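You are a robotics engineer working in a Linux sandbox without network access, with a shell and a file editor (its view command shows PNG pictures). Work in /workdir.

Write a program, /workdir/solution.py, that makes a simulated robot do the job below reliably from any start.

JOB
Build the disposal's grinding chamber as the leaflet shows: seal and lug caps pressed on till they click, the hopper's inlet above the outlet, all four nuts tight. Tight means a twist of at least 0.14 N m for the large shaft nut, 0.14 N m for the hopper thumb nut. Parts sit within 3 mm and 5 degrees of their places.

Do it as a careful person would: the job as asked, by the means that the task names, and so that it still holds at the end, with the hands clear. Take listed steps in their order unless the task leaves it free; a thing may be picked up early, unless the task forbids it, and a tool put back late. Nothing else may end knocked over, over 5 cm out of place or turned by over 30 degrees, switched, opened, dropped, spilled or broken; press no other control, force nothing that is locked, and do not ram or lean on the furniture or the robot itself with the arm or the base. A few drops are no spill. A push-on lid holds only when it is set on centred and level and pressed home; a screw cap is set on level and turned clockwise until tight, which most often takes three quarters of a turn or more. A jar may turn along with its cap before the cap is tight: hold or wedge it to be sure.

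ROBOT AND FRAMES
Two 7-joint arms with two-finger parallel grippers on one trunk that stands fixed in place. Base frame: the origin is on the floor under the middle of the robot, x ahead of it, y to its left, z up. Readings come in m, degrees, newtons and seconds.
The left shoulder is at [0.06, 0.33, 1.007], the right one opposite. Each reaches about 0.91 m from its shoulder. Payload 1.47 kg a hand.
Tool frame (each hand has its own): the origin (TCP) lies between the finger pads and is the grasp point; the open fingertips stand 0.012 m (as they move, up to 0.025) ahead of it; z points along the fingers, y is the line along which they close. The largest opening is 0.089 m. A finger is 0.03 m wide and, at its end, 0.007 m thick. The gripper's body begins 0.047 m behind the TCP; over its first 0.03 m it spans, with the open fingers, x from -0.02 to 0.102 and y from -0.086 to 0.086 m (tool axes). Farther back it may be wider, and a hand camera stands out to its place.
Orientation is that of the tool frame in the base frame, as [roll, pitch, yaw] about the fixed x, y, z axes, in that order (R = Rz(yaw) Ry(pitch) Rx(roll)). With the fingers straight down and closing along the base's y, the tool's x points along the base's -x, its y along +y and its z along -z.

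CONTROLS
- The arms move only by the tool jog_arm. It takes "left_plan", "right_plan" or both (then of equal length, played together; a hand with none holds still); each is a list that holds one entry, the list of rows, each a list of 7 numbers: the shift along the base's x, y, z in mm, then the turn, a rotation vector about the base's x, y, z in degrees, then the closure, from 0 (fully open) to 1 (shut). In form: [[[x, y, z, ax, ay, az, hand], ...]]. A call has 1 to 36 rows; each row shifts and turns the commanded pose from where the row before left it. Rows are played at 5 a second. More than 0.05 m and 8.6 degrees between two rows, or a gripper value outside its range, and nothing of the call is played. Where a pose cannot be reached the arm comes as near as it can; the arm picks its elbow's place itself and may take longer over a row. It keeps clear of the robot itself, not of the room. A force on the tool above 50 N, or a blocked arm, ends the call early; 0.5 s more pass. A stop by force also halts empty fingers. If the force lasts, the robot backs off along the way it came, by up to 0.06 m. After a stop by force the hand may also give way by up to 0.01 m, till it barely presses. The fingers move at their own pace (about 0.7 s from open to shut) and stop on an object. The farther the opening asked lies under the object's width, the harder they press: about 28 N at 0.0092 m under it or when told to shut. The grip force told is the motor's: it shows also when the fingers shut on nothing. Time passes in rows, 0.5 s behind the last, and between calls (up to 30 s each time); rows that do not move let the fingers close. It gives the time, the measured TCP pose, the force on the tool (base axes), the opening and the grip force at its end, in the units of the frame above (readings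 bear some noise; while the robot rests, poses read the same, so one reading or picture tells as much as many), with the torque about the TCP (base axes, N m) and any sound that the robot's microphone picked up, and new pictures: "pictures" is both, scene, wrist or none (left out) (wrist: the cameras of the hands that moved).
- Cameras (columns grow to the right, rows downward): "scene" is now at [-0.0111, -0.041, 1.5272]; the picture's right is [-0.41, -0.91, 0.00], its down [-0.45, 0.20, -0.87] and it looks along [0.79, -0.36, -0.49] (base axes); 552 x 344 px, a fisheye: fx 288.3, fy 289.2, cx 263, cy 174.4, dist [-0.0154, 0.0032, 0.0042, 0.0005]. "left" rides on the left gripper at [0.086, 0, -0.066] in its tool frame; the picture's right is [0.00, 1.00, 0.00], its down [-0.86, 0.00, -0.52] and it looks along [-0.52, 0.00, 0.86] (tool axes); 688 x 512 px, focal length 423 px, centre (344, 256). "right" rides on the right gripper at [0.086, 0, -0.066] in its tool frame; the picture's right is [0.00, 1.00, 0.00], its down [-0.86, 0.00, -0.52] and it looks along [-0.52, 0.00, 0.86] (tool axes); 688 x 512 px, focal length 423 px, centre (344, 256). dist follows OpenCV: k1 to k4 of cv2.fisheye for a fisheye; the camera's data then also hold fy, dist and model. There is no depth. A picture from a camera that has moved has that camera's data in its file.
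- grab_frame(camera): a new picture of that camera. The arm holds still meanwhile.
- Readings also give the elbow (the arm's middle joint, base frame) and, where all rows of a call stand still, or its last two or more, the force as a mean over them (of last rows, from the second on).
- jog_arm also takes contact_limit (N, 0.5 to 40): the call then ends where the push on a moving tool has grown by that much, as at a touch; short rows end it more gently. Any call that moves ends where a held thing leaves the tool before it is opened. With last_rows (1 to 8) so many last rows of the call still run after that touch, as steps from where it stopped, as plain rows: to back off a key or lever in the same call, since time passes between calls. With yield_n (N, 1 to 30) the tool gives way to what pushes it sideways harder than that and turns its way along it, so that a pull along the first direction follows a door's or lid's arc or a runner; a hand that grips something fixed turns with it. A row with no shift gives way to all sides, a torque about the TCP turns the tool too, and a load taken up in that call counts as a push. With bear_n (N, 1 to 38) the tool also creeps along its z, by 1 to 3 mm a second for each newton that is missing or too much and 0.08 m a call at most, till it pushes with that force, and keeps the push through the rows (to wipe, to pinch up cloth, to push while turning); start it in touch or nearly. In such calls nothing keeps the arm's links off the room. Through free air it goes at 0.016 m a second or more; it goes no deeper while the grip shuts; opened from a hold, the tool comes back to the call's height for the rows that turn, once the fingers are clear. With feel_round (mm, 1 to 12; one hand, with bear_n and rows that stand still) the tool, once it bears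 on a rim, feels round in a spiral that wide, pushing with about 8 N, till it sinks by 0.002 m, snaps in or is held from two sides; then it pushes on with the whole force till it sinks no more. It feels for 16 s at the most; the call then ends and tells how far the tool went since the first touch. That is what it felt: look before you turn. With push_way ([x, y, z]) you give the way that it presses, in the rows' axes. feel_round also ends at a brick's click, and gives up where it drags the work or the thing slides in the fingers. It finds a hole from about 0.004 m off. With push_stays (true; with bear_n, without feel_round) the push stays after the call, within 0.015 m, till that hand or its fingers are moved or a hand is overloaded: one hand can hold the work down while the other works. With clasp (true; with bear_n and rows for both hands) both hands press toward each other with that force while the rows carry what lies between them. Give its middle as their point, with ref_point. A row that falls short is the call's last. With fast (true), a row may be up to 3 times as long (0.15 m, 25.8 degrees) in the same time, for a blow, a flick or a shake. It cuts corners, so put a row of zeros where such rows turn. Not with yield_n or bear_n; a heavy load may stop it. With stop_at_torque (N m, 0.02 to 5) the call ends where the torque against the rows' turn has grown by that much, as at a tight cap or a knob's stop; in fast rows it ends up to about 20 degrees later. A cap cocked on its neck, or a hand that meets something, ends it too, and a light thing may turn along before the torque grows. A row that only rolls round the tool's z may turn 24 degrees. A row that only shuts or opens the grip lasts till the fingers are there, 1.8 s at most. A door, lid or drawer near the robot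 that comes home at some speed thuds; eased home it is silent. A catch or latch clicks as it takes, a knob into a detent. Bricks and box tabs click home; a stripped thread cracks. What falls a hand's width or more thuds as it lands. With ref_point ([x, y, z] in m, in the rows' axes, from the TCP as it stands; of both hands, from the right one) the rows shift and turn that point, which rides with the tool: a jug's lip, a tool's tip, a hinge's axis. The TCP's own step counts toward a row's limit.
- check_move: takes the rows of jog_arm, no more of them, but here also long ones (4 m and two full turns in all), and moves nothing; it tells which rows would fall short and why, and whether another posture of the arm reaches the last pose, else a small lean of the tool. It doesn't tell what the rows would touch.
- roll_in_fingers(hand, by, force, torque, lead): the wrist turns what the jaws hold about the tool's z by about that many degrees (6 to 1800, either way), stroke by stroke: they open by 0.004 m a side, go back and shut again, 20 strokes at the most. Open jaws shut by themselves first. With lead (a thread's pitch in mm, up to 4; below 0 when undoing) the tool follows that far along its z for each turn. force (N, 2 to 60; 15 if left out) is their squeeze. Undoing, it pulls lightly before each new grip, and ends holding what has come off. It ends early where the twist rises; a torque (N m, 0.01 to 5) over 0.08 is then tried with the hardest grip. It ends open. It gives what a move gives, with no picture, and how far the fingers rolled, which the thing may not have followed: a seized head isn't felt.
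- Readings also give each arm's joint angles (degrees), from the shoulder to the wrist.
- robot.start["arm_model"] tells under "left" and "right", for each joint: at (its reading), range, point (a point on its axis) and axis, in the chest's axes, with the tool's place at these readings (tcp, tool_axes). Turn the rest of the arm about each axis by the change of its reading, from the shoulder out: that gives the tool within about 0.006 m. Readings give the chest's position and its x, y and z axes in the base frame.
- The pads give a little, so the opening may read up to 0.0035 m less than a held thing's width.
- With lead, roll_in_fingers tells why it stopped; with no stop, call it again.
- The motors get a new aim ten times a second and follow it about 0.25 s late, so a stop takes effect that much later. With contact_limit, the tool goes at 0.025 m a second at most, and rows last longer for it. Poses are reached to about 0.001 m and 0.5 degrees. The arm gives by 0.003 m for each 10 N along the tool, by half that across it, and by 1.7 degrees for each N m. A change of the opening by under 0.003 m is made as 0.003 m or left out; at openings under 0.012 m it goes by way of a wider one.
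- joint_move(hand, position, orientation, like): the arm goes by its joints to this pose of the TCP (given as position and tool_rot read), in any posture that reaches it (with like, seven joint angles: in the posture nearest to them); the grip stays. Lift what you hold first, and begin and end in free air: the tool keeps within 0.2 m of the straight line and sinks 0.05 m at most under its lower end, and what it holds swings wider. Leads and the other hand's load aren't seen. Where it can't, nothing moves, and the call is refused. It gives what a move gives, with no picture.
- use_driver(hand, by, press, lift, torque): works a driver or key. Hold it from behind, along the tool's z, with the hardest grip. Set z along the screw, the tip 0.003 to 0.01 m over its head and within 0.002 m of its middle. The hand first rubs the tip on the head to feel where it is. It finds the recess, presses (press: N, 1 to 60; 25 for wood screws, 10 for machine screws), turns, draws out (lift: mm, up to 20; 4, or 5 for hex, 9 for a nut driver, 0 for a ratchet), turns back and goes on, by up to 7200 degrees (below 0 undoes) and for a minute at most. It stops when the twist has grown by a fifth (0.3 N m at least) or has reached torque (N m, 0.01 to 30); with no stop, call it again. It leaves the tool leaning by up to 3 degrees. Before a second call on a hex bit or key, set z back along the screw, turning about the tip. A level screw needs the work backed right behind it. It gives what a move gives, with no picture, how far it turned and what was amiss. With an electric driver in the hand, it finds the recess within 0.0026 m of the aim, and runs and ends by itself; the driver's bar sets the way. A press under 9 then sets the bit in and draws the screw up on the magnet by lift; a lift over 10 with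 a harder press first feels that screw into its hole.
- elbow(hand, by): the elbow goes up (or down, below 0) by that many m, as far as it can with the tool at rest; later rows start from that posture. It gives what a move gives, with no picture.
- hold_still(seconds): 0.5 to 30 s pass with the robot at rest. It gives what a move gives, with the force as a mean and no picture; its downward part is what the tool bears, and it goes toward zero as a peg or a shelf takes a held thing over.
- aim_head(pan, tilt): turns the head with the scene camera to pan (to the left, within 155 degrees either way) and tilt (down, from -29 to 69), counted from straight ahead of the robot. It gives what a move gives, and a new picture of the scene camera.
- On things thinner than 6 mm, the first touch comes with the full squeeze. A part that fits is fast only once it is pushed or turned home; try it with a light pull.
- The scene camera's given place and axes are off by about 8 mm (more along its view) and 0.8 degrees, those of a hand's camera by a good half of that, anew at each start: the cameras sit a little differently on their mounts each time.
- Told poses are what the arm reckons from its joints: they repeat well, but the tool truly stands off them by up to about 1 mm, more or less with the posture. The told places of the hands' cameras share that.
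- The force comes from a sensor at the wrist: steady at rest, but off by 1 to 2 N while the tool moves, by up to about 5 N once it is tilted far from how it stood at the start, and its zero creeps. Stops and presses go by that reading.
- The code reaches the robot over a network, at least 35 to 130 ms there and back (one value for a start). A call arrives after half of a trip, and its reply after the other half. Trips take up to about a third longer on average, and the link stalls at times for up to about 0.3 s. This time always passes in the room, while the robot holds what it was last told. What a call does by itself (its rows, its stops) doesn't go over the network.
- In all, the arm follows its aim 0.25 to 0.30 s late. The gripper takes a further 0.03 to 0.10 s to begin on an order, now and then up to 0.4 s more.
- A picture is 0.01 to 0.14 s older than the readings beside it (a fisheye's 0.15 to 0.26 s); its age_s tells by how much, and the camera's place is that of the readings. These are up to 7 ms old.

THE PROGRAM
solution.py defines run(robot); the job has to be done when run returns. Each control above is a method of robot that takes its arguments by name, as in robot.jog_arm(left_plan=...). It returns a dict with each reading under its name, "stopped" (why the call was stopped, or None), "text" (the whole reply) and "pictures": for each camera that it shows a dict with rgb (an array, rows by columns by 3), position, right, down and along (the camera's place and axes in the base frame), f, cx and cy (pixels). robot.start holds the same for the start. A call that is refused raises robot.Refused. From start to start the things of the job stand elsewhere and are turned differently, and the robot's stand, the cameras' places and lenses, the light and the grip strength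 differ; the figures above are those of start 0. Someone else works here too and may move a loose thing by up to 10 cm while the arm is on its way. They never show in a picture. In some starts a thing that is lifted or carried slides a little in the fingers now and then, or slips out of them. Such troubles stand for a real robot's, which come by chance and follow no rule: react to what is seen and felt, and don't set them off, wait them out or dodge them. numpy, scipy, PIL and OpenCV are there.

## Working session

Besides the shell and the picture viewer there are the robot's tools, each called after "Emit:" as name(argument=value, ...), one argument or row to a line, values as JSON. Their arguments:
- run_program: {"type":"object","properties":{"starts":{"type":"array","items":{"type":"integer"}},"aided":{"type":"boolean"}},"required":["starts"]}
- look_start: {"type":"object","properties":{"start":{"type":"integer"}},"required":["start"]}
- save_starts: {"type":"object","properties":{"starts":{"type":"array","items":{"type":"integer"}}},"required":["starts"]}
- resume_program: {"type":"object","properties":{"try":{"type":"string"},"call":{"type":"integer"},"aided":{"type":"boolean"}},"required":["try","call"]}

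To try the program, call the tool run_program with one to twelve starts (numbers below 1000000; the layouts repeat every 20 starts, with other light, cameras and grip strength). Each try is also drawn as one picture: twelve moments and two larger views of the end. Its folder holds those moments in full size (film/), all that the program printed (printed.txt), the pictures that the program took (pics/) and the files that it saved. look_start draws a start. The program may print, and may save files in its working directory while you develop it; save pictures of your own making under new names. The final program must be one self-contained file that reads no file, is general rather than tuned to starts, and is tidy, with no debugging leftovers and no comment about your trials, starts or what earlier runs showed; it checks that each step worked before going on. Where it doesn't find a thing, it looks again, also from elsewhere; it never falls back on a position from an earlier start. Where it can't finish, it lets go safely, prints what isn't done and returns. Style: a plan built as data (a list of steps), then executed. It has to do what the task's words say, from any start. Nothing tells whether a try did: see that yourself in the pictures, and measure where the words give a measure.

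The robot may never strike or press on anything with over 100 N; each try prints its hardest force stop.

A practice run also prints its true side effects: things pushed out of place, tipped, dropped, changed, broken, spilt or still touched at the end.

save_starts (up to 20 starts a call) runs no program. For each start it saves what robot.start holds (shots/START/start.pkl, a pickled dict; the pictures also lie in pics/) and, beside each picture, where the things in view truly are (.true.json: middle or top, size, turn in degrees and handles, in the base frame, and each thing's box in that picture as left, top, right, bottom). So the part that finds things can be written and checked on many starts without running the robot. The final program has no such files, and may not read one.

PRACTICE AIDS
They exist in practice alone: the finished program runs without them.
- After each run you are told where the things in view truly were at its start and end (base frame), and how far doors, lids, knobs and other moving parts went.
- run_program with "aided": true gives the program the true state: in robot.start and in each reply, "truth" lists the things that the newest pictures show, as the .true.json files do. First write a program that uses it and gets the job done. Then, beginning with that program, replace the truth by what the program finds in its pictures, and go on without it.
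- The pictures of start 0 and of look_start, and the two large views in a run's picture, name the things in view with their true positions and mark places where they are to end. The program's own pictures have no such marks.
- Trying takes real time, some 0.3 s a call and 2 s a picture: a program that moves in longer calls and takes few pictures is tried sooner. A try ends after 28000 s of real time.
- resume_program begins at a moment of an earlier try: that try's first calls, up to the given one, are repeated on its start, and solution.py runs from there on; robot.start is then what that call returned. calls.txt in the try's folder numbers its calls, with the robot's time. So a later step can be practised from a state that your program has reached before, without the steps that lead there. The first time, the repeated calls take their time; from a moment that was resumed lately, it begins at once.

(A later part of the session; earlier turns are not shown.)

```bash
cd /workdir/dev && python3 build.py x_log.py && wc -l ../solution.py && cat x_log.py | head -60; cat build.py; ls runs | tail -20
```

```text
1826 ../solution.py
import pickle as _pk, traceback as _tb
_LOG, _B = [], []
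def _state(b): return dict(things=[(t.kind.name, t.pose.copy(), any(t is a.load for a in b.arms), t in b.fitted) for t in b.things()], mounts=[(a.mount.copy(), a.calibrated) for a in b.arms], home=b.home)
class _Logged:
    def __init__(s, r): s.r = r; s.start = r.start; s.Refused = r.Refused; s.n = 0; _LOG.append(dict(name='start', n=0, reply=s.slim(r.start)))
    def slim(s, o): return {**o, 'pictures': {k: {a: b for a, b in p.items() if a != 'rgb'} for k, p in (o.get('pictures') or {}).items()}}
    def __getattr__(s, name):
        def f(**k):
            s.n += 1
            e = dict(name=name, n=s.n, args=k); _LOG.append(e)
            o = getattr(s.r, name)(**k); e['reply'] = s.slim(o)
            if name == 'grab_frame' and _B:
                b = _B[0]; arm = b.arms[k['camera'] == 'right']
                e['state'] = dict(_state(b), mount=arm.mount.copy(), hold=arm.hold.copy(), tool=arm.pose, opening=arm.opening, where=[f.name for f in _tb.extract_stack()[-6:-2]])
            return o
        return f
_RESUME = None
_init = Builder.__init__
def _i(s, r):
    _init(s, r); _B[:] = [s]
    if _RESUME:
        s.main = s.arms[1]
        K = {k.name: k for k in globals().values() if isinstance(k, Kind)}
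        for n, p, _, fitted in _RESUME['things']:
            t = Thing(K[n], np.array(p))
            if t.kind is MOTOR: s.motor = t
            else: (s.fitted if fitted else s.loose if t.kind.grip else s.trays).append(t)
        for a, (m, c) in zip(s.arms, _RESUME['mounts']): a.mount, a.calibrated = np.array(m), c
        s.home = None if _RESUME['home'] is None else np.array(_RESUME['home'])
Builder.__init__ = _i
_carry = Builder.carry_out
def _c(b, step):
    k = [s is step for s in PLAN].index(True)
    if _RESUME and k < _RESUME['step']: return
    _LOG.append(dict(name='step', n=b.robot.n, step=k, saved=_state(b)))
    print(f'#{k}@{b.robot.n}', end=' ')
    _carry(b, step)
Builder.carry_out = _c
_run = run
def run(robot):
    try: _run(_Logged(robot))
    finally: _pk.dump(_LOG, open('log.pkl', 'wb'))
import builtins as _bi
_out = open('out.txt', 'w')
def print(*a, **k):
    _bi.print(*a, **k, file=_out, flush=True)
    if str(a[0] if a else '').startswith(('Stopped', 'The ', 'While')): _bi.print(*a, **k)
import sys,glob
src=''.join(open(f).read() for f in sorted(glob.glob('/workdir/src/[a-z]_*.py')))
if len(sys.argv)==1: src=''.join(l for l in src.splitlines(True) if not l.rstrip().endswith('# dbg'))
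for f in sys.argv[1:]: src+='\n'+open(f).read()
compile(src,'solution.py','exec')
open('/workdir/solution.py','w').write(src.rstrip()+'\n')ls: cannot access 'runs': No such file or directory
```

Emit:
run_program(
  starts=[240,242,243,244,249,250,251,252,253,254,255,257],
)

```text
start 240: the program ran to its end; ended at 1341 s after 632 calls; force stops 0; side effects: none; picture: runs/057_start240/film.png
truly, at the start (base frame, m): compact disposal motor middle [0.667, -0.132, 0.825], turned -97.0 degrees; shaft spacer middle [0.564, -0.398, 0.749], turned -83.0 degrees; flywheel middle [0.791, -0.464, 0.754], turned -83.0 degrees; swivel lug middle [0.615, -0.339, 0.748], turned -83.0 degrees; swivel lug middle [0.622, -0.395, 0.748], turned -83.0 degrees; grind ring middle [0.773, -0.343, 0.762], turned -83.0 degrees; body gasket middle [0.591, 0.199, 0.756], turned -90.0 degrees; hopper middle [0.744, 0.146, 0.796], turned -90.0 degrees; shaft seal middle [0.557, -0.343, 0.748], turned -83.0 degrees; large shaft nut middle [0.57, -0.454, 0.75], turned -83.0 degrees; lug cap middle [0.628, -0.447, 0.749], turned -83.0 degrees; lug cap middle [0.635, -0.503, 0.749], turned -83.0 degrees; hopper thumb nut middle [0.577, -0.509, 0.75], turned -83.0 degrees; hopper thumb nut middle [0.679, -0.385, 0.75], turned -83.0 degrees; hopper thumb nut middle [0.686, -0.44, 0.75], turned -83.0 degrees; hopper tray middle [0.681, 0.164, 0.746], turned -90.0 degrees
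truly, at the end (base frame, m): compact disposal motor middle [0.666, -0.131, 0.825], turned -99.0 degrees; flywheel middle [0.664, -0.131, 0.89], turned -99.0 degrees; swivel lug middle [0.668, -0.103, 0.889], turned -99.0 degrees; swivel lug middle [0.659, -0.165, 0.889], turned -98.0 degrees; grind ring middle [0.664, -0.131, 0.879], turned -32.0 degrees; hopper middle [0.673, -0.132, 0.922], turned -99.0 degrees; large shaft nut middle [0.664, -0.131, 0.907], turned 18.0 degrees; lug cap middle [0.669, -0.1, 0.899], turned 28.0 degrees; lug cap middle [0.659, -0.161, 0.899], turned 24.0 degrees; hopper thumb nut middle [0.755, -0.145, 0.88], turned -43.0 degrees; hopper thumb nut middle [0.631, -0.045, 0.88], turned 79.0 degrees
The grinding chamber is built.

start 242: the program ran to its end; ended at 1632 s after 776 calls; force stops 0; side effects: none; picture: runs/057_start242/film.png
truly, at the start (base frame, m): compact disposal motor middle [0.673, 0.005, 0.825], turned -89.0 degrees; shaft spacer middle [0.559, -0.284, 0.749], turned -84.0 degrees; flywheel middle [0.786, -0.352, 0.754], turned -84.0 degrees; swivel lug middle [0.612, -0.225, 0.748], turned -84.0 degrees; swivel lug middle [0.617, -0.281, 0.748], turned -84.0 degrees; grind ring middle [0.769, -0.232, 0.762], turned -84.0 degrees; body gasket middle [0.613, 0.294, 0.756], turned -87.0 degrees; hopper middle [0.769, 0.25, 0.796], turned -87.0 degrees; shaft seal middle [0.553, -0.228, 0.748], turned -84.0 degrees; large shaft nut middle [0.565, -0.339, 0.75], turned -84.0 degrees; lug cap middle [0.623, -0.333, 0.749], turned -84.0 degrees; lug cap middle [0.629, -0.389, 0.749], turned -84.0 degrees; hopper thumb nut middle [0.571, -0.395, 0.75], turned -84.0 degrees; hopper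 thumb nut middle [0.675, -0.272, 0.75], turned -84.0 degrees; hopper thumb nut middle [0.681, -0.327, 0.75], turned -84.0 degrees; flywheel tray middle [0.68, -0.299, 0.745], turned -84.0 degrees
truly, at the end (base frame, m): compact disposal motor middle [0.675, 0.007, 0.825], turned -90.0 degrees; flywheel middle [0.673, 0.006, 0.89], turned -88.0 degrees; swivel lug middle [0.672, 0.034, 0.889], turned -94.0 degrees; grind ring middle [0.673, 0.007, 0.879], turned -55.0 degrees; hopper middle [0.683, 0.006, 0.922], turned -90.0 degrees; large shaft nut middle [0.674, 0.007, 0.907], turned 11.0 degrees; lug cap middle [0.672, 0.037, 0.899], turned 24.0 degrees; lug cap middle [0.674, -0.025, 0.899], turned 26.0 degrees
While fitting a shaft spacer: the shaft spacer is no longer where it was.
While fitting a lug cap: the lug cap has slid in the fingers.
The grinding chamber is built.

start 243: the program ran to its end; ended at 1682 s after 795 calls; force stops 0; side effects: none; picture: runs/057_start243/film.png
truly, at the start (base frame, m): compact disposal motor middle [0.679, -0.068, 0.825], turned -94.0 degrees; shaft spacer middle [0.573, -0.329, 0.749], turned -88.0 degrees; flywheel middle [0.794, -0.413, 0.754], turned -88.0 degrees; swivel lug middle [0.629, -0.274, 0.748], turned -88.0 degrees; swivel lug middle [0.631, -0.33, 0.748], turned -88.0 degrees; grind ring middle [0.786, -0.291, 0.762], turned -88.0 degrees; body gasket middle [0.642, 0.256, 0.756], turned -96.0 degrees; hopper middle [0.788, 0.187, 0.796], turned -96.0 degrees; shaft seal middle [0.571, -0.273, 0.748], turned -88.0 degrees; large shaft nut middle [0.575, -0.385, 0.75], turned -88.0 degrees; lug cap middle [0.633, -0.383, 0.749], turned -88.0 degrees; lug cap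 middle [0.635, -0.439, 0.749], turned -88.0 degrees; hopper thumb nut middle [0.577, -0.441, 0.75], turned -88.0 degrees; hopper thumb nut middle [0.689, -0.325, 0.75], turned -88.0 degrees; hopper thumb nut middle [0.691, -0.381, 0.75], turned -88.0 degrees; flywheel tray middle [0.692, -0.353, 0.745], turned -88.0 degrees
truly, at the end (base frame, m): compact disposal motor middle [0.681, -0.067, 0.825], turned -98.0 degrees; flywheel middle [0.679, -0.067, 0.89], turned -97.0 degrees; swivel lug middle [0.682, -0.04, 0.889], turned -97.0 degrees; swivel lug middle [0.674, -0.101, 0.889], turned -98.0 degrees; grind ring middle [0.679, -0.067, 0.879], turned -20.0 degrees; hopper middle [0.688, -0.069, 0.922], turned -98.0 degrees; large shaft nut middle [0.679, -0.067, 0.907], turned 17.0 degrees; lug cap middle [0.683, -0.036, 0.899], turned 21.0 degrees; lug cap middle [0.675, -0.098, 0.899], turned 21.0 degrees; hopper thumb nut middle [0.77, -0.079, 0.88], turned -57.0 degrees
While fitting a lug cap: the lug cap has slid in the fingers.
While fitting a body gasket: stopped in row 8 (left hand): the held thing left the tool; the commanded pose is now the measured one.
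While fitting a thumb nut: stopped in row 4 (right hand): the held thing left the tool; the commanded pose is now the measured one.
The grinding chamber is built.

start 244: the program ran to its end; ended at 1779 s after 776 calls; force stops 0; side effects: none; picture: runs/057_start244/film.png
truly, at the start (base frame, m): compact disposal motor middle [0.673, -0.077, 0.825], turned 103.0 degrees; shaft spacer middle [0.617, -0.321, 0.749], turned -97.0 degrees; flywheel middle [0.822, -0.438, 0.754], turned -97.0 degrees; swivel lug middle [0.681, -0.276, 0.748], turned -97.0 degrees; swivel lug middle [0.674, -0.332, 0.748], turned -97.0 degrees; grind ring middle [0.833, -0.317, 0.762], turned -97.0 degrees; body gasket middle [0.66, 0.238, 0.756], turned -93.0 degrees; hopper middle [0.81, 0.176, 0.796], turned -93.0 degrees; shaft seal middle [0.623, -0.266, 0.748], turned -97.0 degrees; large shaft nut middle [0.61, -0.377, 0.75], turned -97.0 degrees; lug cap middle [0.668, -0.384, 0.749], turned -97.0 degrees; lug cap middle [0.661, -0.439, 0.749], turned -97.0 degrees; hopper thumb nut middle [0.604, -0.433, 0.75], turned -97.0 degrees; hopper thumb nut middle [0.732, -0.335, 0.75], turned -97.0 degrees; hopper thumb nut middle [0.725, -0.391, 0.75], turned -97.0 degrees; flywheel tray middle [0.731, -0.363, 0.745], turned -97.0 degrees
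truly, at the end (base frame, m): compact disposal motor middle [0.673, -0.075, 0.825], turned 101.0 degrees; flywheel middle [0.674, -0.075, 0.89], turned -80.0 degrees; swivel lug middle [0.668, -0.041, 0.889], turned 101.0 degrees; grind ring middle [0.674, -0.075, 0.879], turned -100.0 degrees; hopper middle [0.666, -0.076, 0.922], turned 101.0 degrees; large shaft nut middle [0.675, -0.074, 0.907], turned 1.0 degrees; lug cap middle [0.669, -0.044, 0.899], turned -144.0 degrees
While fitting a swivel lug: the swivel lug has slid in the fingers.
While fitting a thumb nut: the thumb nut is no longer where it was.
The grinding chamber is built.

start 249: the program ran to its end; ended at 1847 s after 854 calls; force stops 0; side effects: none; picture: runs/057_start249/film.png
truly, at the start (base frame, m): compact disposal motor middle [0.733, -0.108, 0.825], turned -85.0 degrees; shaft spacer middle [0.601, -0.413, 0.749], turned -83.0 degrees; flywheel middle [0.828, -0.479, 0.754], turned -83.0 degrees; swivel lug middle [0.653, -0.354, 0.748], turned -83.0 degrees; swivel lug middle [0.659, -0.41, 0.748], turned -83.0 degrees; grind ring middle [0.811, -0.359, 0.762], turned -83.0 degrees; body gasket middle [0.645, 0.191, 0.756], turned -89.0 degrees; hopper middle [0.799, 0.142, 0.796], turned -89.0 degrees; shaft seal middle [0.595, -0.357, 0.748], turned -83.0 degrees; large shaft nut middle [0.608, -0.468, 0.75], turned -83.0 degrees; lug cap middle [0.665, -0.462, 0.749], turned -83.0 degrees; lug cap middle [0.672, -0.518, 0.749], turned -83.0 degrees; hopper thumb nut middle [0.614, -0.524, 0.75], turned -83.0 degrees; hopper thumb nut middle [0.717, -0.4, 0.75], turned -83.0 degrees; hopper thumb nut middle [0.723, -0.455, 0.75], turned -83.0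 degrees; flywheel tray middle [0.722, -0.427, 0.745], turned -83.0 degrees
truly, at the end (base frame, m): compact disposal motor middle [0.737, -0.108, 0.825], turned -82.0 degrees; flywheel middle [0.735, -0.108, 0.89], turned -82.0 degrees; swivel lug middle [0.73, -0.081, 0.889], turned -87.0 degrees; swivel lug middle [0.739, -0.143, 0.889], turned -84.0 degrees; grind ring middle [0.735, -0.109, 0.879], turned -62.0 degrees; hopper middle [0.745, -0.108, 0.922], turned -82.0 degrees; large shaft nut middle [0.735, -0.109, 0.907], turned 17.0 degrees; lug cap middle [0.731, -0.078, 0.899], turned -139.0 degrees; lug cap middle [0.739, -0.139, 0.899], turned -143.0 degrees
While fitting a shaft seal: stopped in row 1 (right hand): the held thing left the tool; the commanded pose is now the measured one.
While fitting a swivel lug: the swivel lug is no longer where it was.
While fitting a lug cap: the lug cap has slid in the fingers.
While fitting a thumb nut: the thumb nut has slid in the fingers.
The grinding chamber is built.

start 250: the program ran to its end; ended at 1128 s after 473 calls; force stops 0; side effects: none; picture: runs/057_start250/film.png
truly, at the start (base frame, m): compact disposal motor middle [0.688, -0.076, 0.825], turned -96.0 degrees; shaft spacer middle [0.564, -0.309, 0.749], turned -92.0 degrees; flywheel middle [0.779, -0.408, 0.754], turned -92.0 degrees; swivel lug middle [0.624, -0.258, 0.748], turned -92.0 degrees; swivel lug middle [0.622, -0.314, 0.748], turned -92.0 degrees; grind ring middle [0.779, -0.286, 0.762], turned -92.0 degrees; body gasket middle [0.62, 0.23, 0.756], turned -85.0 degrees; hopper middle [0.777, 0.19, 0.796], turned -85.0 degrees; shaft seal middle [0.566, -0.253, 0.748], turned -92.0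 degrees; large shaft nut middle [0.562, -0.365, 0.75], turned -92.0 degrees; lug cap middle [0.62, -0.367, 0.749], turned -92.0 degrees; lug cap middle [0.618, -0.423, 0.749], turned -92.0 degrees; hopper thumb nut middle [0.56, -0.421, 0.75], turned -92.0 degrees; hopper thumb nut middle [0.68, -0.313, 0.75], turned -92.0 degrees; hopper thumb nut middle [0.678, -0.369, 0.75], turned -92.0 degrees
truly, at the end (base frame, m): compact disposal motor middle [0.617, -0.092, 0.825], turned -97.0 degrees; flywheel middle [0.615, -0.091, 0.89], turned -97.0 degrees; grind ring middle [0.779, -0.286, 0.762], turned -92.0 degrees; body gasket middle [0.62, 0.23, 0.756], turned -85.0 degrees; hopper middle [0.777, 0.19, 0.796], turned -85.0 degrees; large shaft nut middle [0.615, -0.092, 0.907], turned 0.0 degrees
While fitting a lug cap: it does not click.
While fitting a lug cap: there is no room to set the lug cap upright.
While fitting a lug cap: there is no room to set the lug cap upright.
While fitting a lug cap: there is no room to set the lug cap upright.
While fitting a lug cap: there is no room to set the lug cap upright.
While fitting a lug cap: there is no room to set the lug cap upright.
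While fitting a lug cap: there is no room to set the lug cap upright.
While fitting a lug cap: there is no room to set the lug cap upright.
Stopped while fitting a lug cap: it went wrong too often.

start 251: the program ran to its end; ended at 1408 s after 676 calls; force stops 0; side effects: none; picture: runs/057_start251/film.png
truly, at the start (base frame, m): compact disposal motor middle [0.663, -0.014, 0.825], turned -107.0 degrees; shaft spacer middle [0.564, -0.311, 0.749], turned -92.0 degrees; flywheel middle [0.783, -0.422, 0.754], turned -149.0 degrees; swivel lug middle [0.624, -0.261, 0.748], turned -92.0 degrees; swivel lug middle [0.622, -0.317, 0.748], turned -92.0 degrees; grind ring middle [0.779, -0.289, 0.762], turned -92.0 degrees; body gasket middle [0.594, 0.288, 0.756], turned -88.0 degrees; hopper middle [0.748, 0.24, 0.796], turned -88.0 degrees; shaft seal middle [0.566, -0.255, 0.748], turned -92.0 degrees; large shaft nut middle [0.562, -0.367, 0.75], turned -92.0 degrees; lug cap middle [0.62, -0.37, 0.749], turned -92.0 degrees; lug cap middle [0.618, -0.426, 0.749], turned -92.0 degrees; hopper thumb nut middle [0.56, -0.423, 0.75], turned -92.0 degrees; hopper thumb nut middle [0.68, -0.316, 0.75], turned -92.0 degrees; hopper thumb nut middle [0.678, -0.372, 0.75], turned -92.0 degrees; flywheel tray middle [0.681, -0.344, 0.745], turned -92.0 degrees
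truly, at the end (base frame, m): compact disposal motor middle [0.665, -0.012, 0.825], turned -108.0 degrees; flywheel middle [0.663, -0.012, 0.89], turned -109.0 degrees; grind ring middle [0.663, -0.012, 0.879], turned -50.0 degrees; hopper middle [0.672, -0.015, 0.922], turned -108.0 degrees; large shaft nut middle [0.664, -0.012, 0.907], turned 20.0 degrees; lug cap middle [0.673, 0.018, 0.899], turned 11.0 degrees
While fitting a shaft spacer: the shaft spacer is no longer where it was.
The grinding chamber is built.

start 252: the program ran to its end; ended at 1550 s after 694 calls; force stops 0; side effects: none; picture: runs/057_start252/film.png
truly, at the start (base frame, m): compact disposal motor middle [0.687, -0.078, 0.825], turned -12.0 degrees; shaft spacer middle [0.599, -0.323, 0.749], turned -91.0 degrees; flywheel middle [0.815, -0.42, 0.754], turned -91.0 degrees; swivel lug middle [0.659, -0.272, 0.748], turned -91.0 degrees; swivel lug middle [0.657, -0.328, 0.748], turned -91.0 degrees; grind ring middle [0.814, -0.298, 0.762], turned -91.0 degrees; body gasket middle [0.65, 0.243, 0.756], turned -85.0 degrees; hopper middle [0.807, 0.203, 0.796], turned -85.0 degrees; shaft seal middle [0.601, -0.267, 0.748], turned -91.0 degrees; large shaft nut middle [0.598, -0.379, 0.75], turned -91.0 degrees; lug cap middle [0.656, -0.38, 0.749], turned -91.0 degrees; lug cap middle [0.655, -0.436, 0.749], turned -91.0 degrees; hopper thumb nut middle [0.597, -0.435, 0.75], turned -91.0 degrees; hopper thumb nut middle [0.715, -0.325, 0.75], turned -91.0 degrees; hopper thumb nut middle [0.714, -0.381, 0.75], turned -91.0 degrees; flywheel tray middle [0.717, -0.353, 0.745], turned -91.0 degrees
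truly, at the end (base frame, m): compact disposal motor middle [0.687, -0.078, 0.825], turned -16.0 degrees; flywheel middle [0.686, -0.08, 0.89], turned -17.0 degrees; swivel lug middle [0.66, -0.072, 0.889], turned -17.0 degrees; swivel lug middle [0.719, -0.09, 0.889], turned -18.0 degrees; grind ring middle [0.686, -0.08, 0.879], turned -19.0 degrees; hopper middle [0.689, -0.071, 0.922], turned -16.0 degrees; large shaft nut middle [0.687, -0.08, 0.907], turned 12.0 degrees; lug cap middle [0.657, -0.071, 0.899], turned -77.0 degrees; lug cap middle [0.716, -0.089, 0.899], turned -79.0 degrees; hopper thumb nut middle [0.711, 0.009, 0.88], turned 17.0 degrees; hopper thumb nut middle [0.598, -0.102, 0.88], turned 142.0 degrees
While fitting a swivel lug: the swivel lug is no longer where it was.
The grinding chamber is built.

start 253: the program ran to its end; ended at 20 s after 15 calls; force stops 0; side effects: none; picture: runs/057_start253/film.png
truly, at the start (base frame, m): compact disposal motor middle [0.7, -0.02, 0.825], turned 17.0 degrees; shaft spacer middle [0.602, -0.267, 0.749], turned -88.0 degrees; flywheel middle [0.822, -0.353, 0.754], turned -88.0 degrees; swivel lug middle [0.658, -0.213, 0.748], turned -88.0 degrees; swivel lug middle [0.66, -0.269, 0.748], turned -88.0 degrees; grind ring middle [0.815, -0.231, 0.762], turned -88.0 degrees; body gasket middle [0.651, 0.294, 0.756], turned -86.0 degrees; hopper middle [0.806, 0.251, 0.796], turned -86.0 degrees; shaft seal middle [0.6, -0.211, 0.748], turned -88.0 degrees; large shaft nut middle [0.603, -0.323, 0.75], turned -88.0 degrees; lug cap middle [0.661, -0.322, 0.749], turned -88.0 degrees; lug cap middle [0.663, -0.378, 0.749], turned -88.0 degrees; hopper thumb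 nut middle [0.605, -0.379, 0.75], turned -88.0 degrees; hopper thumb nut middle [0.718, -0.264, 0.75], turned -88.0 degrees; hopper thumb nut middle [0.719, -0.32, 0.75], turned -88.0 degrees
truly, at the end (base frame, m): compact disposal motor middle [0.7, -0.02, 0.825], turned 17.0 degrees; shaft spacer middle [0.602, -0.267, 0.749], turned -88.0 degrees; flywheel middle [0.822, -0.353, 0.754], turned -88.0 degrees; swivel lug middle [0.658, -0.213, 0.748], turned -88.0 degrees; swivel lug middle [0.66, -0.269, 0.748], turned -88.0 degrees; grind ring middle [0.815, -0.231, 0.762], turned -88.0 degrees; body gasket middle [0.651, 0.294, 0.756], turned -86.0 degrees; hopper middle [0.806, 0.251, 0.796], turned -86.0 degrees; shaft seal middle [0.6, -0.211, 0.748], turned -88.0 degrees; lug cap middle [0.661, -0.322, 0.749], turned -88.0 degrees; hopper thumb nut middle [0.718, -0.264, 0.75], turned -88.0 degrees; hopper thumb nut middle [0.719, -0.32, 0.75], turned -88.0 degrees
While finding the motor: stopped (right hand): the arm was blocked (forearm on something outside); the commanded pose is now the measured one.
While finding the motor: stopped (right hand): the arm was blocked; the commanded pose is now the measured one.
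While finding the motor: stopped (right hand): the arm was blocked; the commanded pose is now the measured one.
Stopped while finding the motor: it went wrong too often.

start 254: the program ran to its end; ended at 1437 s after 680 calls; force stops 0; side effects: none; picture: runs/057_start254/film.png
truly, at the start (base frame, m): compact disposal motor middle [0.716, -0.028, 0.825], turned -167.0 degrees; shaft spacer middle [0.541, -0.272, 0.749], turned -89.0 degrees; flywheel middle [0.76, -0.359, 0.754], turned -89.0 degrees; swivel lug middle [0.597, -0.218, 0.748], turned -89.0 degrees; swivel lug middle [0.599, -0.274, 0.748], turned -89.0 degrees; grind ring middle [0.754, -0.238, 0.762], turned -89.0 degrees; body gasket middle [0.614, 0.278, 0.756], turned -81.0 degrees; hopper middle [0.773, 0.251, 0.796], turned -81.0 degrees; shaft seal middle [0.539, -0.216, 0.748], turned -89.0 degrees; large shaft nut middle [0.542, -0.328, 0.75], turned -89.0 degrees; lug cap middle [0.6, -0.327, 0.749], turned -89.0 degrees; lug cap middle [0.601, -0.383, 0.749], turned -89.0 degrees; hopper thumb nut middle [0.543, -0.384, 0.75], turned -89.0 degrees; hopper thumb nut middle [0.656, -0.27, 0.75], turned -89.0 degrees; hopper thumb nut middle [0.658, -0.326, 0.75], turned -89.0 degrees; flywheel tray middle [0.659, -0.298, 0.745], turned -89.0 degrees
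truly, at the end (base frame, m): compact disposal motor middle [0.716, -0.025, 0.825], turned -169.0 degrees; flywheel middle [0.715, -0.024, 0.89], turned 11.0 degrees; swivel lug middle [0.68, -0.03, 0.889], turned -170.0 degrees; grind ring middle [0.715, -0.024, 0.879], turned -62.0 degrees; hopper middle [0.718, -0.032, 0.922], turned -168.0 degrees; large shaft nut middle [0.715, -0.023, 0.907], turned 9.0 degrees; lug cap middle [0.684, -0.029, 0.899], turned -44.0 degrees
The grinding chamber is built.

start 255: the program ran to its end; ended at 1854 s after 854 calls; force stops 0; side effects: none; picture: runs/057_start255/film.png
truly, at the start (base frame, m): compact disposal motor middle [0.677, -0.061, 0.825], turned 8.0 degrees; shaft spacer middle [0.549, -0.304, 0.749], turned -93.0 degrees; flywheel middle [0.746, -0.415, 0.754], turned 19.0 degrees; swivel lug middle [0.609, -0.255, 0.748], turned -93.0 degrees; swivel lug middle [0.607, -0.311, 0.748], turned -93.0 degrees; grind ring middle [0.764, -0.284, 0.762], turned -93.0 degrees; body gasket middle [0.595, 0.24, 0.756], turned -90.0 degrees; hopper middle [0.748, 0.187, 0.796], turned -90.0 degrees; shaft seal middle [0.551, -0.249, 0.748], turned -93.0 degrees; large shaft nut middle [0.546, -0.36, 0.75], turned -93.0 degrees; lug cap middle [0.604, -0.363, 0.749], turned -93.0 degrees; lug cap middle [0.602, -0.419, 0.749], turned -93.0 degrees; hopper thumb nut middle [0.544, -0.416, 0.75], turned -93.0 degrees; hopper thumb nut middle [0.665, -0.31, 0.75], turned -93.0 degrees; hopper thumb nut middle [0.662, -0.366, 0.75], turned -93.0 degrees; hopper tray middle [0.685, 0.205, 0.746], turned -90.0 degrees
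truly, at the end (base frame, m): compact disposal motor middle [0.676, -0.059, 0.825], turned 8.0 degrees; flywheel middle [0.675, -0.061, 0.89], turned 8.0 degrees; swivel lug middle [0.648, -0.064, 0.889], turned 9.0 degrees; grind ring middle [0.676, -0.06, 0.879], turned -72.0 degrees; hopper middle [0.675, -0.051, 0.922], turned 8.0 degrees; large shaft nut middle [0.676, -0.061, 0.907], turned 1.0 degrees; lug cap middle [0.645, -0.065, 0.899], turned -52.0 degrees; hopper thumb nut middle [0.662, 0.031, 0.88], turned 61.0 degrees
While fitting a swivel lug: the swivel lug is no longer where it was.
While fitting a lug cap: the lug cap has slid in the fingers.
While fitting a lug cap: it does not click.
While fitting a lug cap: it does not click.
While fitting a thumb nut: stopped in row 4 (right hand): the held thing left the tool; the commanded pose is now the measured one.
The grinding chamber is built.

start 257: the program ran to its end; ended at 1521 s after 701 calls; force stops 0; side effects: none; picture: runs/057_start257/film.png
truly, at the start (base frame, m): compact disposal motor middle [0.683, -0.035, 0.825], turned 86.0 degrees; shaft spacer middle [0.61, -0.313, 0.749], turned -88.0 degrees; flywheel middle [0.832, -0.395, 0.754], turned -88.0 degrees; swivel lug middle [0.665, -0.258, 0.748], turned -88.0 degrees; swivel lug middle [0.668, -0.314, 0.748], turned -88.0 degrees; grind ring middle [0.822, -0.273, 0.762], turned -88.0 degrees; body gasket middle [0.684, 0.271, 0.756], turned -91.0 degrees; hopper middle [0.836, 0.215, 0.796], turned -91.0 degrees; shaft seal middle [0.607, -0.257, 0.748], turned -88.0 degrees; large shaft nut middle [0.612, -0.369, 0.75], turned -88.0 degrees; lug cap middle [0.67, -0.366, 0.749], turned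 -88.0 degrees; lug cap middle [0.673, -0.422, 0.749], turned -88.0 degrees; hopper thumb nut middle [0.615, -0.425, 0.75], turned -88.0 degrees; hopper thumb nut middle [0.726, -0.308, 0.75], turned -88.0 degrees; hopper thumb nut middle [0.728, -0.364, 0.75], turned -88.0 degrees; hopper tray middle [0.773, 0.234, 0.746], turned -91.0 degrees
truly, at the end (base frame, m): compact disposal motor middle [0.685, -0.034, 0.825], turned 88.0 degrees; flywheel middle [0.686, -0.035, 0.89], turned -92.0 degrees; swivel lug middle [0.684, -0.062, 0.889], turned 88.0 degrees; swivel lug middle [0.687, 0.0, 0.889], turned 88.0 degrees; grind ring middle [0.686, -0.035, 0.879], turned -90.0 degrees; hopper middle [0.678, -0.034, 0.922], turned 88.0 degrees; large shaft nut middle [0.686, -0.034, 0.907], turned -5.0 degrees; lug cap middle [0.687, -0.004, 0.899], turned 31.0 degrees
While fitting a shaft nut: the shaft nut is no longer where it was.
The grinding chamber is built.
```

```bash
cd /workdir/dev; cp -r ../src /tmp/src_057; cat ../runs/057_start253/out.txt | cut -c1-300; cat ../runs/057_start253/calls.txt | cut -c1-400 | head -30; echo; cat ../runs/057_start250/out.txt | cut -c1-260 | tail -60
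```

```text
#0@0 While finding the motor: stopped (right hand): the arm was blocked (forearm on something outside); the commanded pose is now the measured one.
While finding the motor: stopped (right hand): the arm was blocked; the commanded pose is now the measured one.
While finding the motor: stopped (right hand): the arm was blocked; the commanded pose is now the measured one.
Stopped while finding the motor: it went wrong too often.
Not done: finding the motor; finding the parts tray; finding the hopper tray; drawing the motor within reach; fitting a shaft seal; fitting a shaft spacer; fitting a flywheel; fitting a shaft nut; fitting a swivel lug; fitting a swivel lug; fitting a lug cap; fitting a lug cap; truing up the flywhee
1 3.3 s joint_move
2 5.6 s joint_move
3 6.7 s hold_still
4 7.5 s jog_arm
5 8.3 s jog_arm
6 9.9 s joint_move
7 10.9 s hold_still
8 11.7 s jog_arm
9 12.6 s jog_arm
10 13.9 s joint_move
11 15.0 s hold_still
12 15.8 s jog_arm
13 16.6 s jog_arm
14 17.5 s joint_move
15 20.2 s joint_move

Fitted: swivel lug, 0.9 mm off.
#9@264 PICK swivel lug right cost 3.5 lean 0 az 84 493.5
  spot [0.18 0.06 0.16] 3.4 0.92
  spot [ 0.12 -0.59 -0.12] -0.1 0.85
  grip 16.8 28.4 [-0.4  0.1  1.2]
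  firm [0. 0. 0.] 0.0 0.79
  firm [ 0.   0.1 -0. ] 0.1 0.81
  firm [-0.7  0.2  0. ] 0.2 0.86
  track flywheel [-0.3 -0.6  0.4] 0.0 0.85
  down [ 1.  -0.1 -0.9] 2
  track flywheel [ 0.4  0.6 -0.4] 1.2 0.89
  CONFIRM  [-0.1 -0.1 -0.9] -1.6  0.92
Fitted: swivel lug, 0.9 mm off.
#10@293 PICK lug cap right cost 1.6 lean 0 az -30 532.9
  spot [-0.27 -0.23  0.16] -0.0 0.88
  spot [ 0.12  0.54 -0.12] 0.0 0.88
  grip 14.9 27.9 [-0.7 -0.5  0.9]
  firm [0. 0. 0.] 0.0 0.74
  firm [ 0.   0.2 -0. ] 0.1 0.8
  firm [-1.  -0.6 -0. ] 0.2 0.74
  track flywheel [-0.2 -0.1  0.1] -0.0 0.89
  down [-0.1  0.6  3.5] 2
  press 0 False 3.3 3
  press 5 False -0.6 3
  press 10 False -0.7 4
While fitting a lug cap: it does not click.
  search 0 0 0 0 [ 0.  1. -0.] 0.81
  track flywheel [-0.3  0.1  0.4] -0.3 0.86
  track flywheel [-0.2 -0.4 -0.1] -0.1 0.85
  track flywheel [-0.1  0.4 -0.2] -0.2 0.87
  track flywheel [ 0.1 -0.3  0.1] 0.1 0.86
  search 0 0 0 1 [-137.  -46.   -0.] 0.89
  inspect 2 [0.4, 0.9, 0.4]
While fitting a lug cap: there is no room to set the lug cap upright.
  search 0 0 0 0 [-0. -0. -0.] 0.86
  search 0 0 0 1 [0. 1. 0.] 0.93
  inspect 2 [0.39, 0.95, 0.41]
While fitting a lug cap: there is no room to set the lug cap upright.
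  search 0 0 0 0 [0. 0. 0.] 0.84
  search 0 0 0 1 [0. 0. 0.] 0.96
  inspect 2 [0.38, 0.87, 0.4]
While fitting a lug cap: there is no room to set the lug cap upright.
  search 0 0 0 0 [-0.  0. -0.] 0.84
  search 0 0 0 1 [0. 0. 0.] 0.95
  inspect 2 [0.4, 0.91, 0.44]
While fitting a lug cap: there is no room to set the lug cap upright.
  search 0 0 0 0 [ 0.  0. -0.] 0.83
  search 0 0 0 1 [0. 0. 0.] 0.93
  inspect 2 [0.39, 0.85, 0.4]
While fitting a lug cap: there is no room to set the lug cap upright.
  search 0 0 0 0 [ 0.  0. -0.] 0.82
  search 0 0 0 1 [ 0. -0.  0.] 0.91
  inspect 2 [0.41, 0.88, 0.39]
While fitting a lug cap: there is no room to set the lug cap upright.
  search 0 0 0 0 [-0. -0.  0.] 0.84
  search 0 0 0 1 [1. 0. 0.] 0.93
  inspect 2 [0.4, 0.87, 0.4]
While fitting a lug cap: there is no room to set the lug cap upright.
Stopped while fitting a lug cap: it went wrong too often.
Not done: fitting a lug cap; fitting a lug cap; truing up the flywheel and its lugs; fitting a grind ring; fitting a body gasket; fitting a hopper; fitting a thumb nut; fitting a thumb nut; fitting a thumb nut; pushing the motor back to its place; clearing the
```

View /workdir/runs/057_start253/film.png

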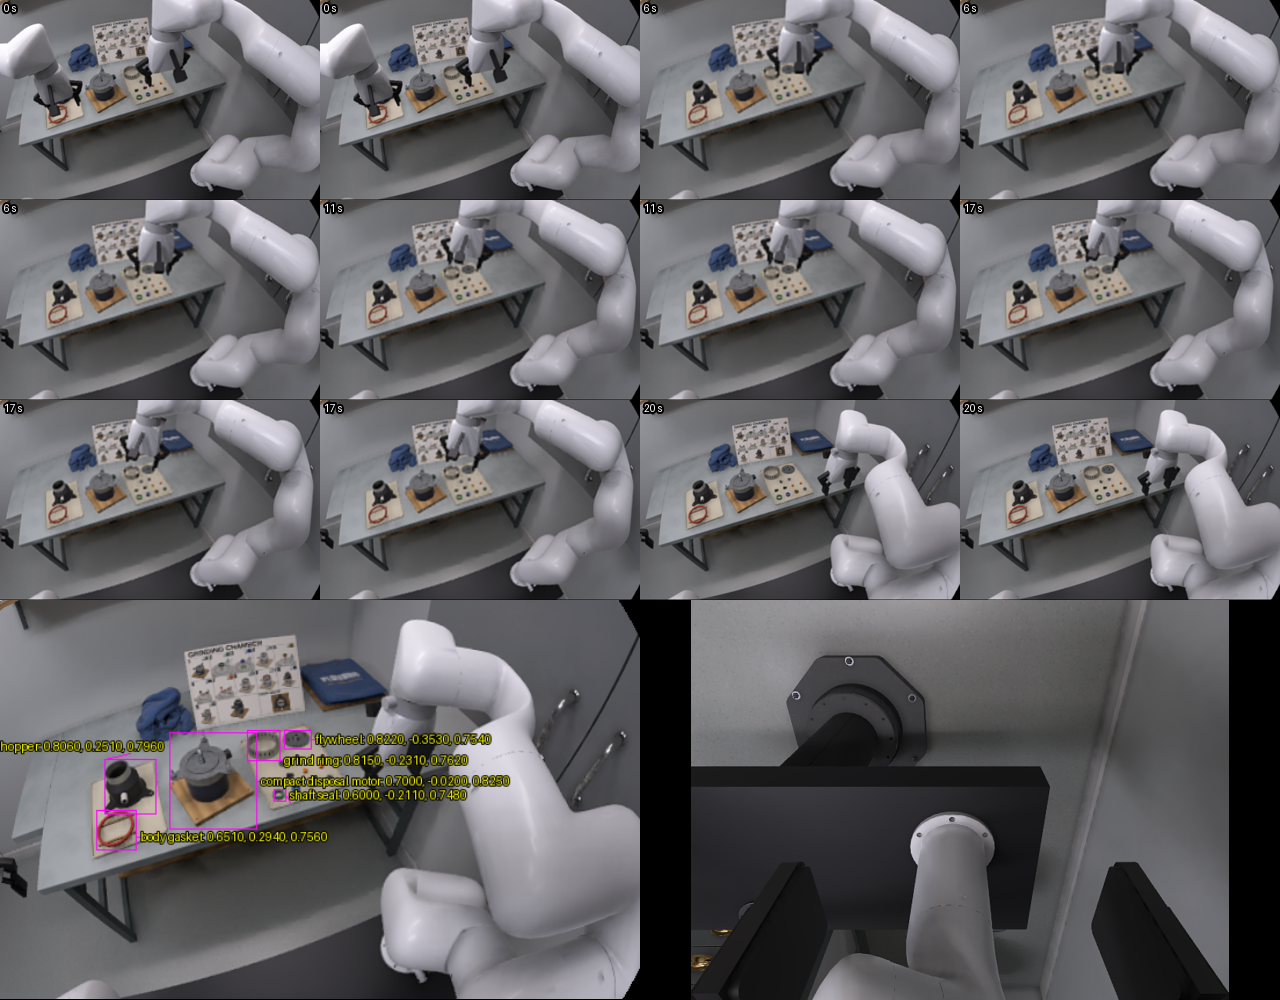

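```bash
cd /workdir/src; cat d_arm.py
```

```text
# ---------------------------------------------------------------- an arm

FULL_OPENING = 89.0
CAMERA = np.array([86.0, 0.0, -66.0])           # in the tool frame
SIGHT = np.array([-0.43, 0.0, 0.903])           # the line of sight that passes just over the fingers
WRIST = np.array([0.0, 0.0, -265.0])
ROLL_LIMIT = 168.0
TRUNK_ROOM = 330.0                              # the tool keeps this far from the trunk's axis
FLAT = 56.0                                     # beyond this lean of the tool the wrist bends up, and does not turn over
ROWS = 36
ELBOW = np.array([52.5, -190.0, 293.0])         # the outer end of the right elbow, from the shoulder of the upright arm
ELBOW_ROOM = 172.0                              # how far it should stand out at most, as a wall cabinet hangs beside it
UPRIGHT = (0, 0, 45, 98, 0, 82)                 # joint angles in which the arm stands upright within that room


def viewpoint(target, azimuth, lean, distance):
    axes = attitude(azimuth, lean)
    return frame(target - axes @ (CAMERA + distance * SIGHT), axes)


class Arm:
    def __init__(self, robot, side):
        self.robot, self.side, self.readings = robot, side, robot.start
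        model = robot.start["arm_model"][side]
        chest = frame(1000 * np.array(robot.start["chest position"]), np.array(robot.start["chest axes"]).T)
        self.zero, self.limits = np.array(model["at"]), np.array(model["range"])
        self.axes = np.array(model["axis"]) @ chest[:3, :3].T
        self.axes /= norm(self.axes, axis=1)[:, None]
        self.pivots = apply(chest, 1000 * np.array(model["point"]))
        self.tool = chest @ frame(1000 * np.array(model["tcp"]), spin(unspin(np.array(model["tool_axes"]).T)))
        self.shoulder = self.pivots[1]
        self.outward = np.sign(self.shoulder[1])
        self.asked, self.clicked = self.opening, False
        self.mount, self.calibrated = np.eye(4), False
        self.load, self.hold = None, np.eye(4)              # the part in the fingers and its pose in the tool frame
        self.taken = None                                   # how the part first showed there

    # readings

    def reading(self, name):
        return np.array(self.readings[f"{self.side}_{name}"], float)

    @property
    def pose(self):
        return frame(1000 * self.reading("position"), Rotation.from_euler("xyz", self.reading("tool_rot"), degrees=True).as_matrix())

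    @property
    def opening(self):
        return 1000 * float(self.reading("opening"))

    @property
    def grips(self):
        """Whether the fingers press on something."""
        return self.reading("finger_force") > 1.5 and self.opening > 2.5

    # kinematics

    def forward(self, joints):
        turned, moved = np.tile(np.eye(3), (len(joints), 1, 1)), np.zeros((len(joints), 3))
        axes, pivots = [], []
        for axis, pivot, angles in zip(self.axes, self.pivots, (joints - self.zero).T):
            axes.append(turned @ axis)
            pivots.append(turned @ pivot + moved)
            turned = turned @ spin(angles[:, None] * axis)
            moved = pivots[-1] - turned @ pivot
        return turned @ self.tool[:3, :3], turned @ self.tool[:3, 3] + moved, np.stack(axes, 1), np.stack(pivots, 1)

    def solve(self, poses):
        """Joint angles for the tool poses, and whether each is reached."""
        poses = np.reshape(poses, (-1, 4, 4))
        way = poses[:, :3, 3] - self.shoulder
        joints = np.tile([0, 10, 0, 100, 0, 70, 0.0], (len(poses), 1))
        joints[poses[:, 2, 2] > -np.cos(np.radians(FLAT)), 5] = -50
        joints[:, 0] = np.sign(self.axes[0, 2]) * np.degrees(np.arctan2(way[:, 1], way[:, 0]))
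        turned, _, axes, _ = self.forward(joints)
        camera = np.einsum("nji,nj->ni", turned, poses[:, :3, 0])
        joints[:, 6] = np.degrees(np.arctan2(camera[:, 1], camera[:, 0])) * np.sign((axes[:, 6] * turned[:, :, 2]).sum(1))
        free, lever = [0, 1, 3, 4, 5, 6], 250.0
        for count in range(25):
            if count == 8 and self.side == "right":         # tucks the elbow in, away from the wall cabinet
                joints[:, 2] = np.clip(-2.5 * joints[:, 1], -35, 20)
                joints[:, 0] -= joints[:, 2] / 2
            turned, place, axes, pivots = self.forward(joints)
            error = np.c_[poses[:, :3, 3] - place, lever * np.radians(unspin(poses[:, :3, :3] @ turned.transpose(0, 2, 1)))]
            slopes = np.concatenate([np.cross(axes, place[:, None] - pivots), lever * axes], 2)[:, free]
            step = np.linalg.solve(slopes @ slopes.transpose(0, 2, 1) + 100 * np.eye(6), slopes @ error[..., None])[..., 0]
            joints[:, free] += np.degrees(step * np.minimum(1, 0.4 / (abs(step).max(1, keepdims=True) + 1e-9)))
            joints[:, 6] = wrap(joints[:, 6])
            joints[:, :6] = joints[:, :6].clip(self.limits[:6, 0] + 3, self.limits[:6, 1] - 3)
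            joints[:, 3] = joints[:, 3].clip(30)
        return joints, (norm(error, axis=1) < 0.5) & (abs(joints[:, 6]) < ROLL_LIMIT) & (norm(poses[:, :2, 3], axis=1) > TRUNK_ROOM)

    def crowding(self, joints):
        """By how much the elbow stands out beyond its room."""
        out = -Rotation.from_euler("ZYZ", joints[:, :3], degrees=True).apply(ELBOW)[:, 1]
        return (out - ELBOW_ROOM).clip(0) * (self.side == "right")

    def reaches(self, poses):
        return self.solve(poses)[1]

    def radial(self, point):
        return bearing(point - self.shoulder)

    def easiest(self, poses, costs, elbow_cost=0.0):
        """The cheapest of the poses that can be reached without folding the arm up, if there is one."""
        joints, reached = self.solve(poses)
        costs = np.where(reached & (joints[:, 3] < 168), costs + elbow_cost * self.crowding(joints), np.inf)
        return poses[costs.argmin()] if np.isfinite(costs).any() else None

    def drawn_in(self, pose):
        """The pose, or the nearest one toward or away from the shoulder that can be reached."""
        outward, shifts = heading(self.radial(pose[:3, 3])), np.arange(-300, 200, 10)
        if (found := self.easiest([shifted(pose, by * outward) for by in shifts], abs(shifts))) is None:
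            raise Trouble(f"the {self.side} arm can't get there")
        return found

    def vantage(self, point, turn, lean, distance):
        """A pose from which the camera sees the point, turned so far from the arm's line and leaning about that much."""
        azimuth, leans = self.radial(point) + turn, np.arange(0, 56, 5)
        pose = self.easiest([viewpoint(point, azimuth, a, distance) for a in leans], abs(leans - lean), 0.8)
        return self.drawn_in(viewpoint(point, azimuth, 55 if abs(turn) < 55 else lean, distance)) if pose is None else pose

    # motion

    def call(self, control, **arguments):
        try:
            self.readings = getattr(self.robot, control)(**arguments)
        except self.robot.Refused as refusal:
            raise Refusal(f"{control} was refused: {refusal}") from None
        self.clicked |= bool(re.search(r"heard.*(snap|click)", self.readings["text"]))
        if self.load:
            self.load.pose = self.pose @ self.hold
        return self.readings["stopped"]

    def row(self, shift=(0, 0, 0), turn=(0, 0, 0), opening=None):
        opening = self.asked if opening is None else opening
        return [float(value) for value in (*shift, *turn, np.clip(1 - opening / FULL_OPENING, 0, 1))]

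    def play(self, rows, **options):
        """Plays the rows, and tells why they were stopped, if they were."""
        for first in range(0, len(rows), ROWS):
            if stopped := self.call("jog_arm", **{f"{self.side}_plan": [rows[first:first + ROWS]]}, **options):
                return stopped
        return None

    def rows_to(self, goal, step):
        shift, turn = goal[:3, 3] - self.pose[:3, 3], unspin(goal[:3, :3] @ self.pose[:3, :3].T)
        count = int(max(norm(shift) / step, norm(turn) / 8)) + 1
        return [self.row(shift / count, turn / count)] * count

    def glide(self, goal, step=22.0):
        """Goes straight to the pose through free air."""
        if stopped := self.play(self.rows_to(goal, step)):
            raise Trouble(stopped)

    def rise(self, height, step=12.0):
        self.glide(shifted(self.pose, height * UP), step)

    def feel(self, goal, step=2.0, limit=4.0):
        """Goes straight toward the pose, and tells whether it touched something."""
        return bool(self.play(self.rows_to(goal, step), contact_limit=limit))

    def turn_joints(self, pose, joints):
        angles = Rotation.from_matrix(pose[:3, :3]).as_euler("xyz", degrees=True)
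        if stopped := self.call("joint_move", hand=self.side, position=(pose[:3, 3] / 1000).tolist(),
                                orientation=angles.tolist(), like=joints.tolist()):
            raise Trouble(stopped)

    def swing(self, goal):
        """Goes to the pose by the joints, by way of the upright posture if the elbow would stand out too far on the direct way."""
        here, there = self.reading("joint angles"), self.solve(goal)[0][0]
        crowding = self.crowding(np.linspace(here, there, 15))
        if crowding.max() > max(crowding[0], crowding[-1]) + 8:
            upright = np.array([*UPRIGHT, (here[6] + there[6]) / 2])
            axes, place, _, _ = self.forward(upright[None])
            self.turn_joints(frame(place[0], axes[0]), upright)
        try:
            self.turn_joints(goal, there)
        except Refusal:                         # stretched out or folded up, the arm may go the last bit only in a straight line
            easier = shifted(goal, (60 if there[3] > 100 else -50) * heading(self.radial(apply(goal, WRIST))))
            self.turn_joints(easier, self.solve(easier)[0][0])
            self.glide(goal)

    def open_to(self, opening):
        self.asked = float(np.clip(opening, 0, FULL_OPENING))
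        self.play([self.row()])

    def settle(self):
        self.call("hold_still", seconds=0.5)

    def look(self):
        self.settle()
        picture = self.robot.grab_frame(camera=self.side)["pictures"][self.side]
        return View(picture, self.mount, Thing(hand_kind(round(self.opening)), self.pose))
```

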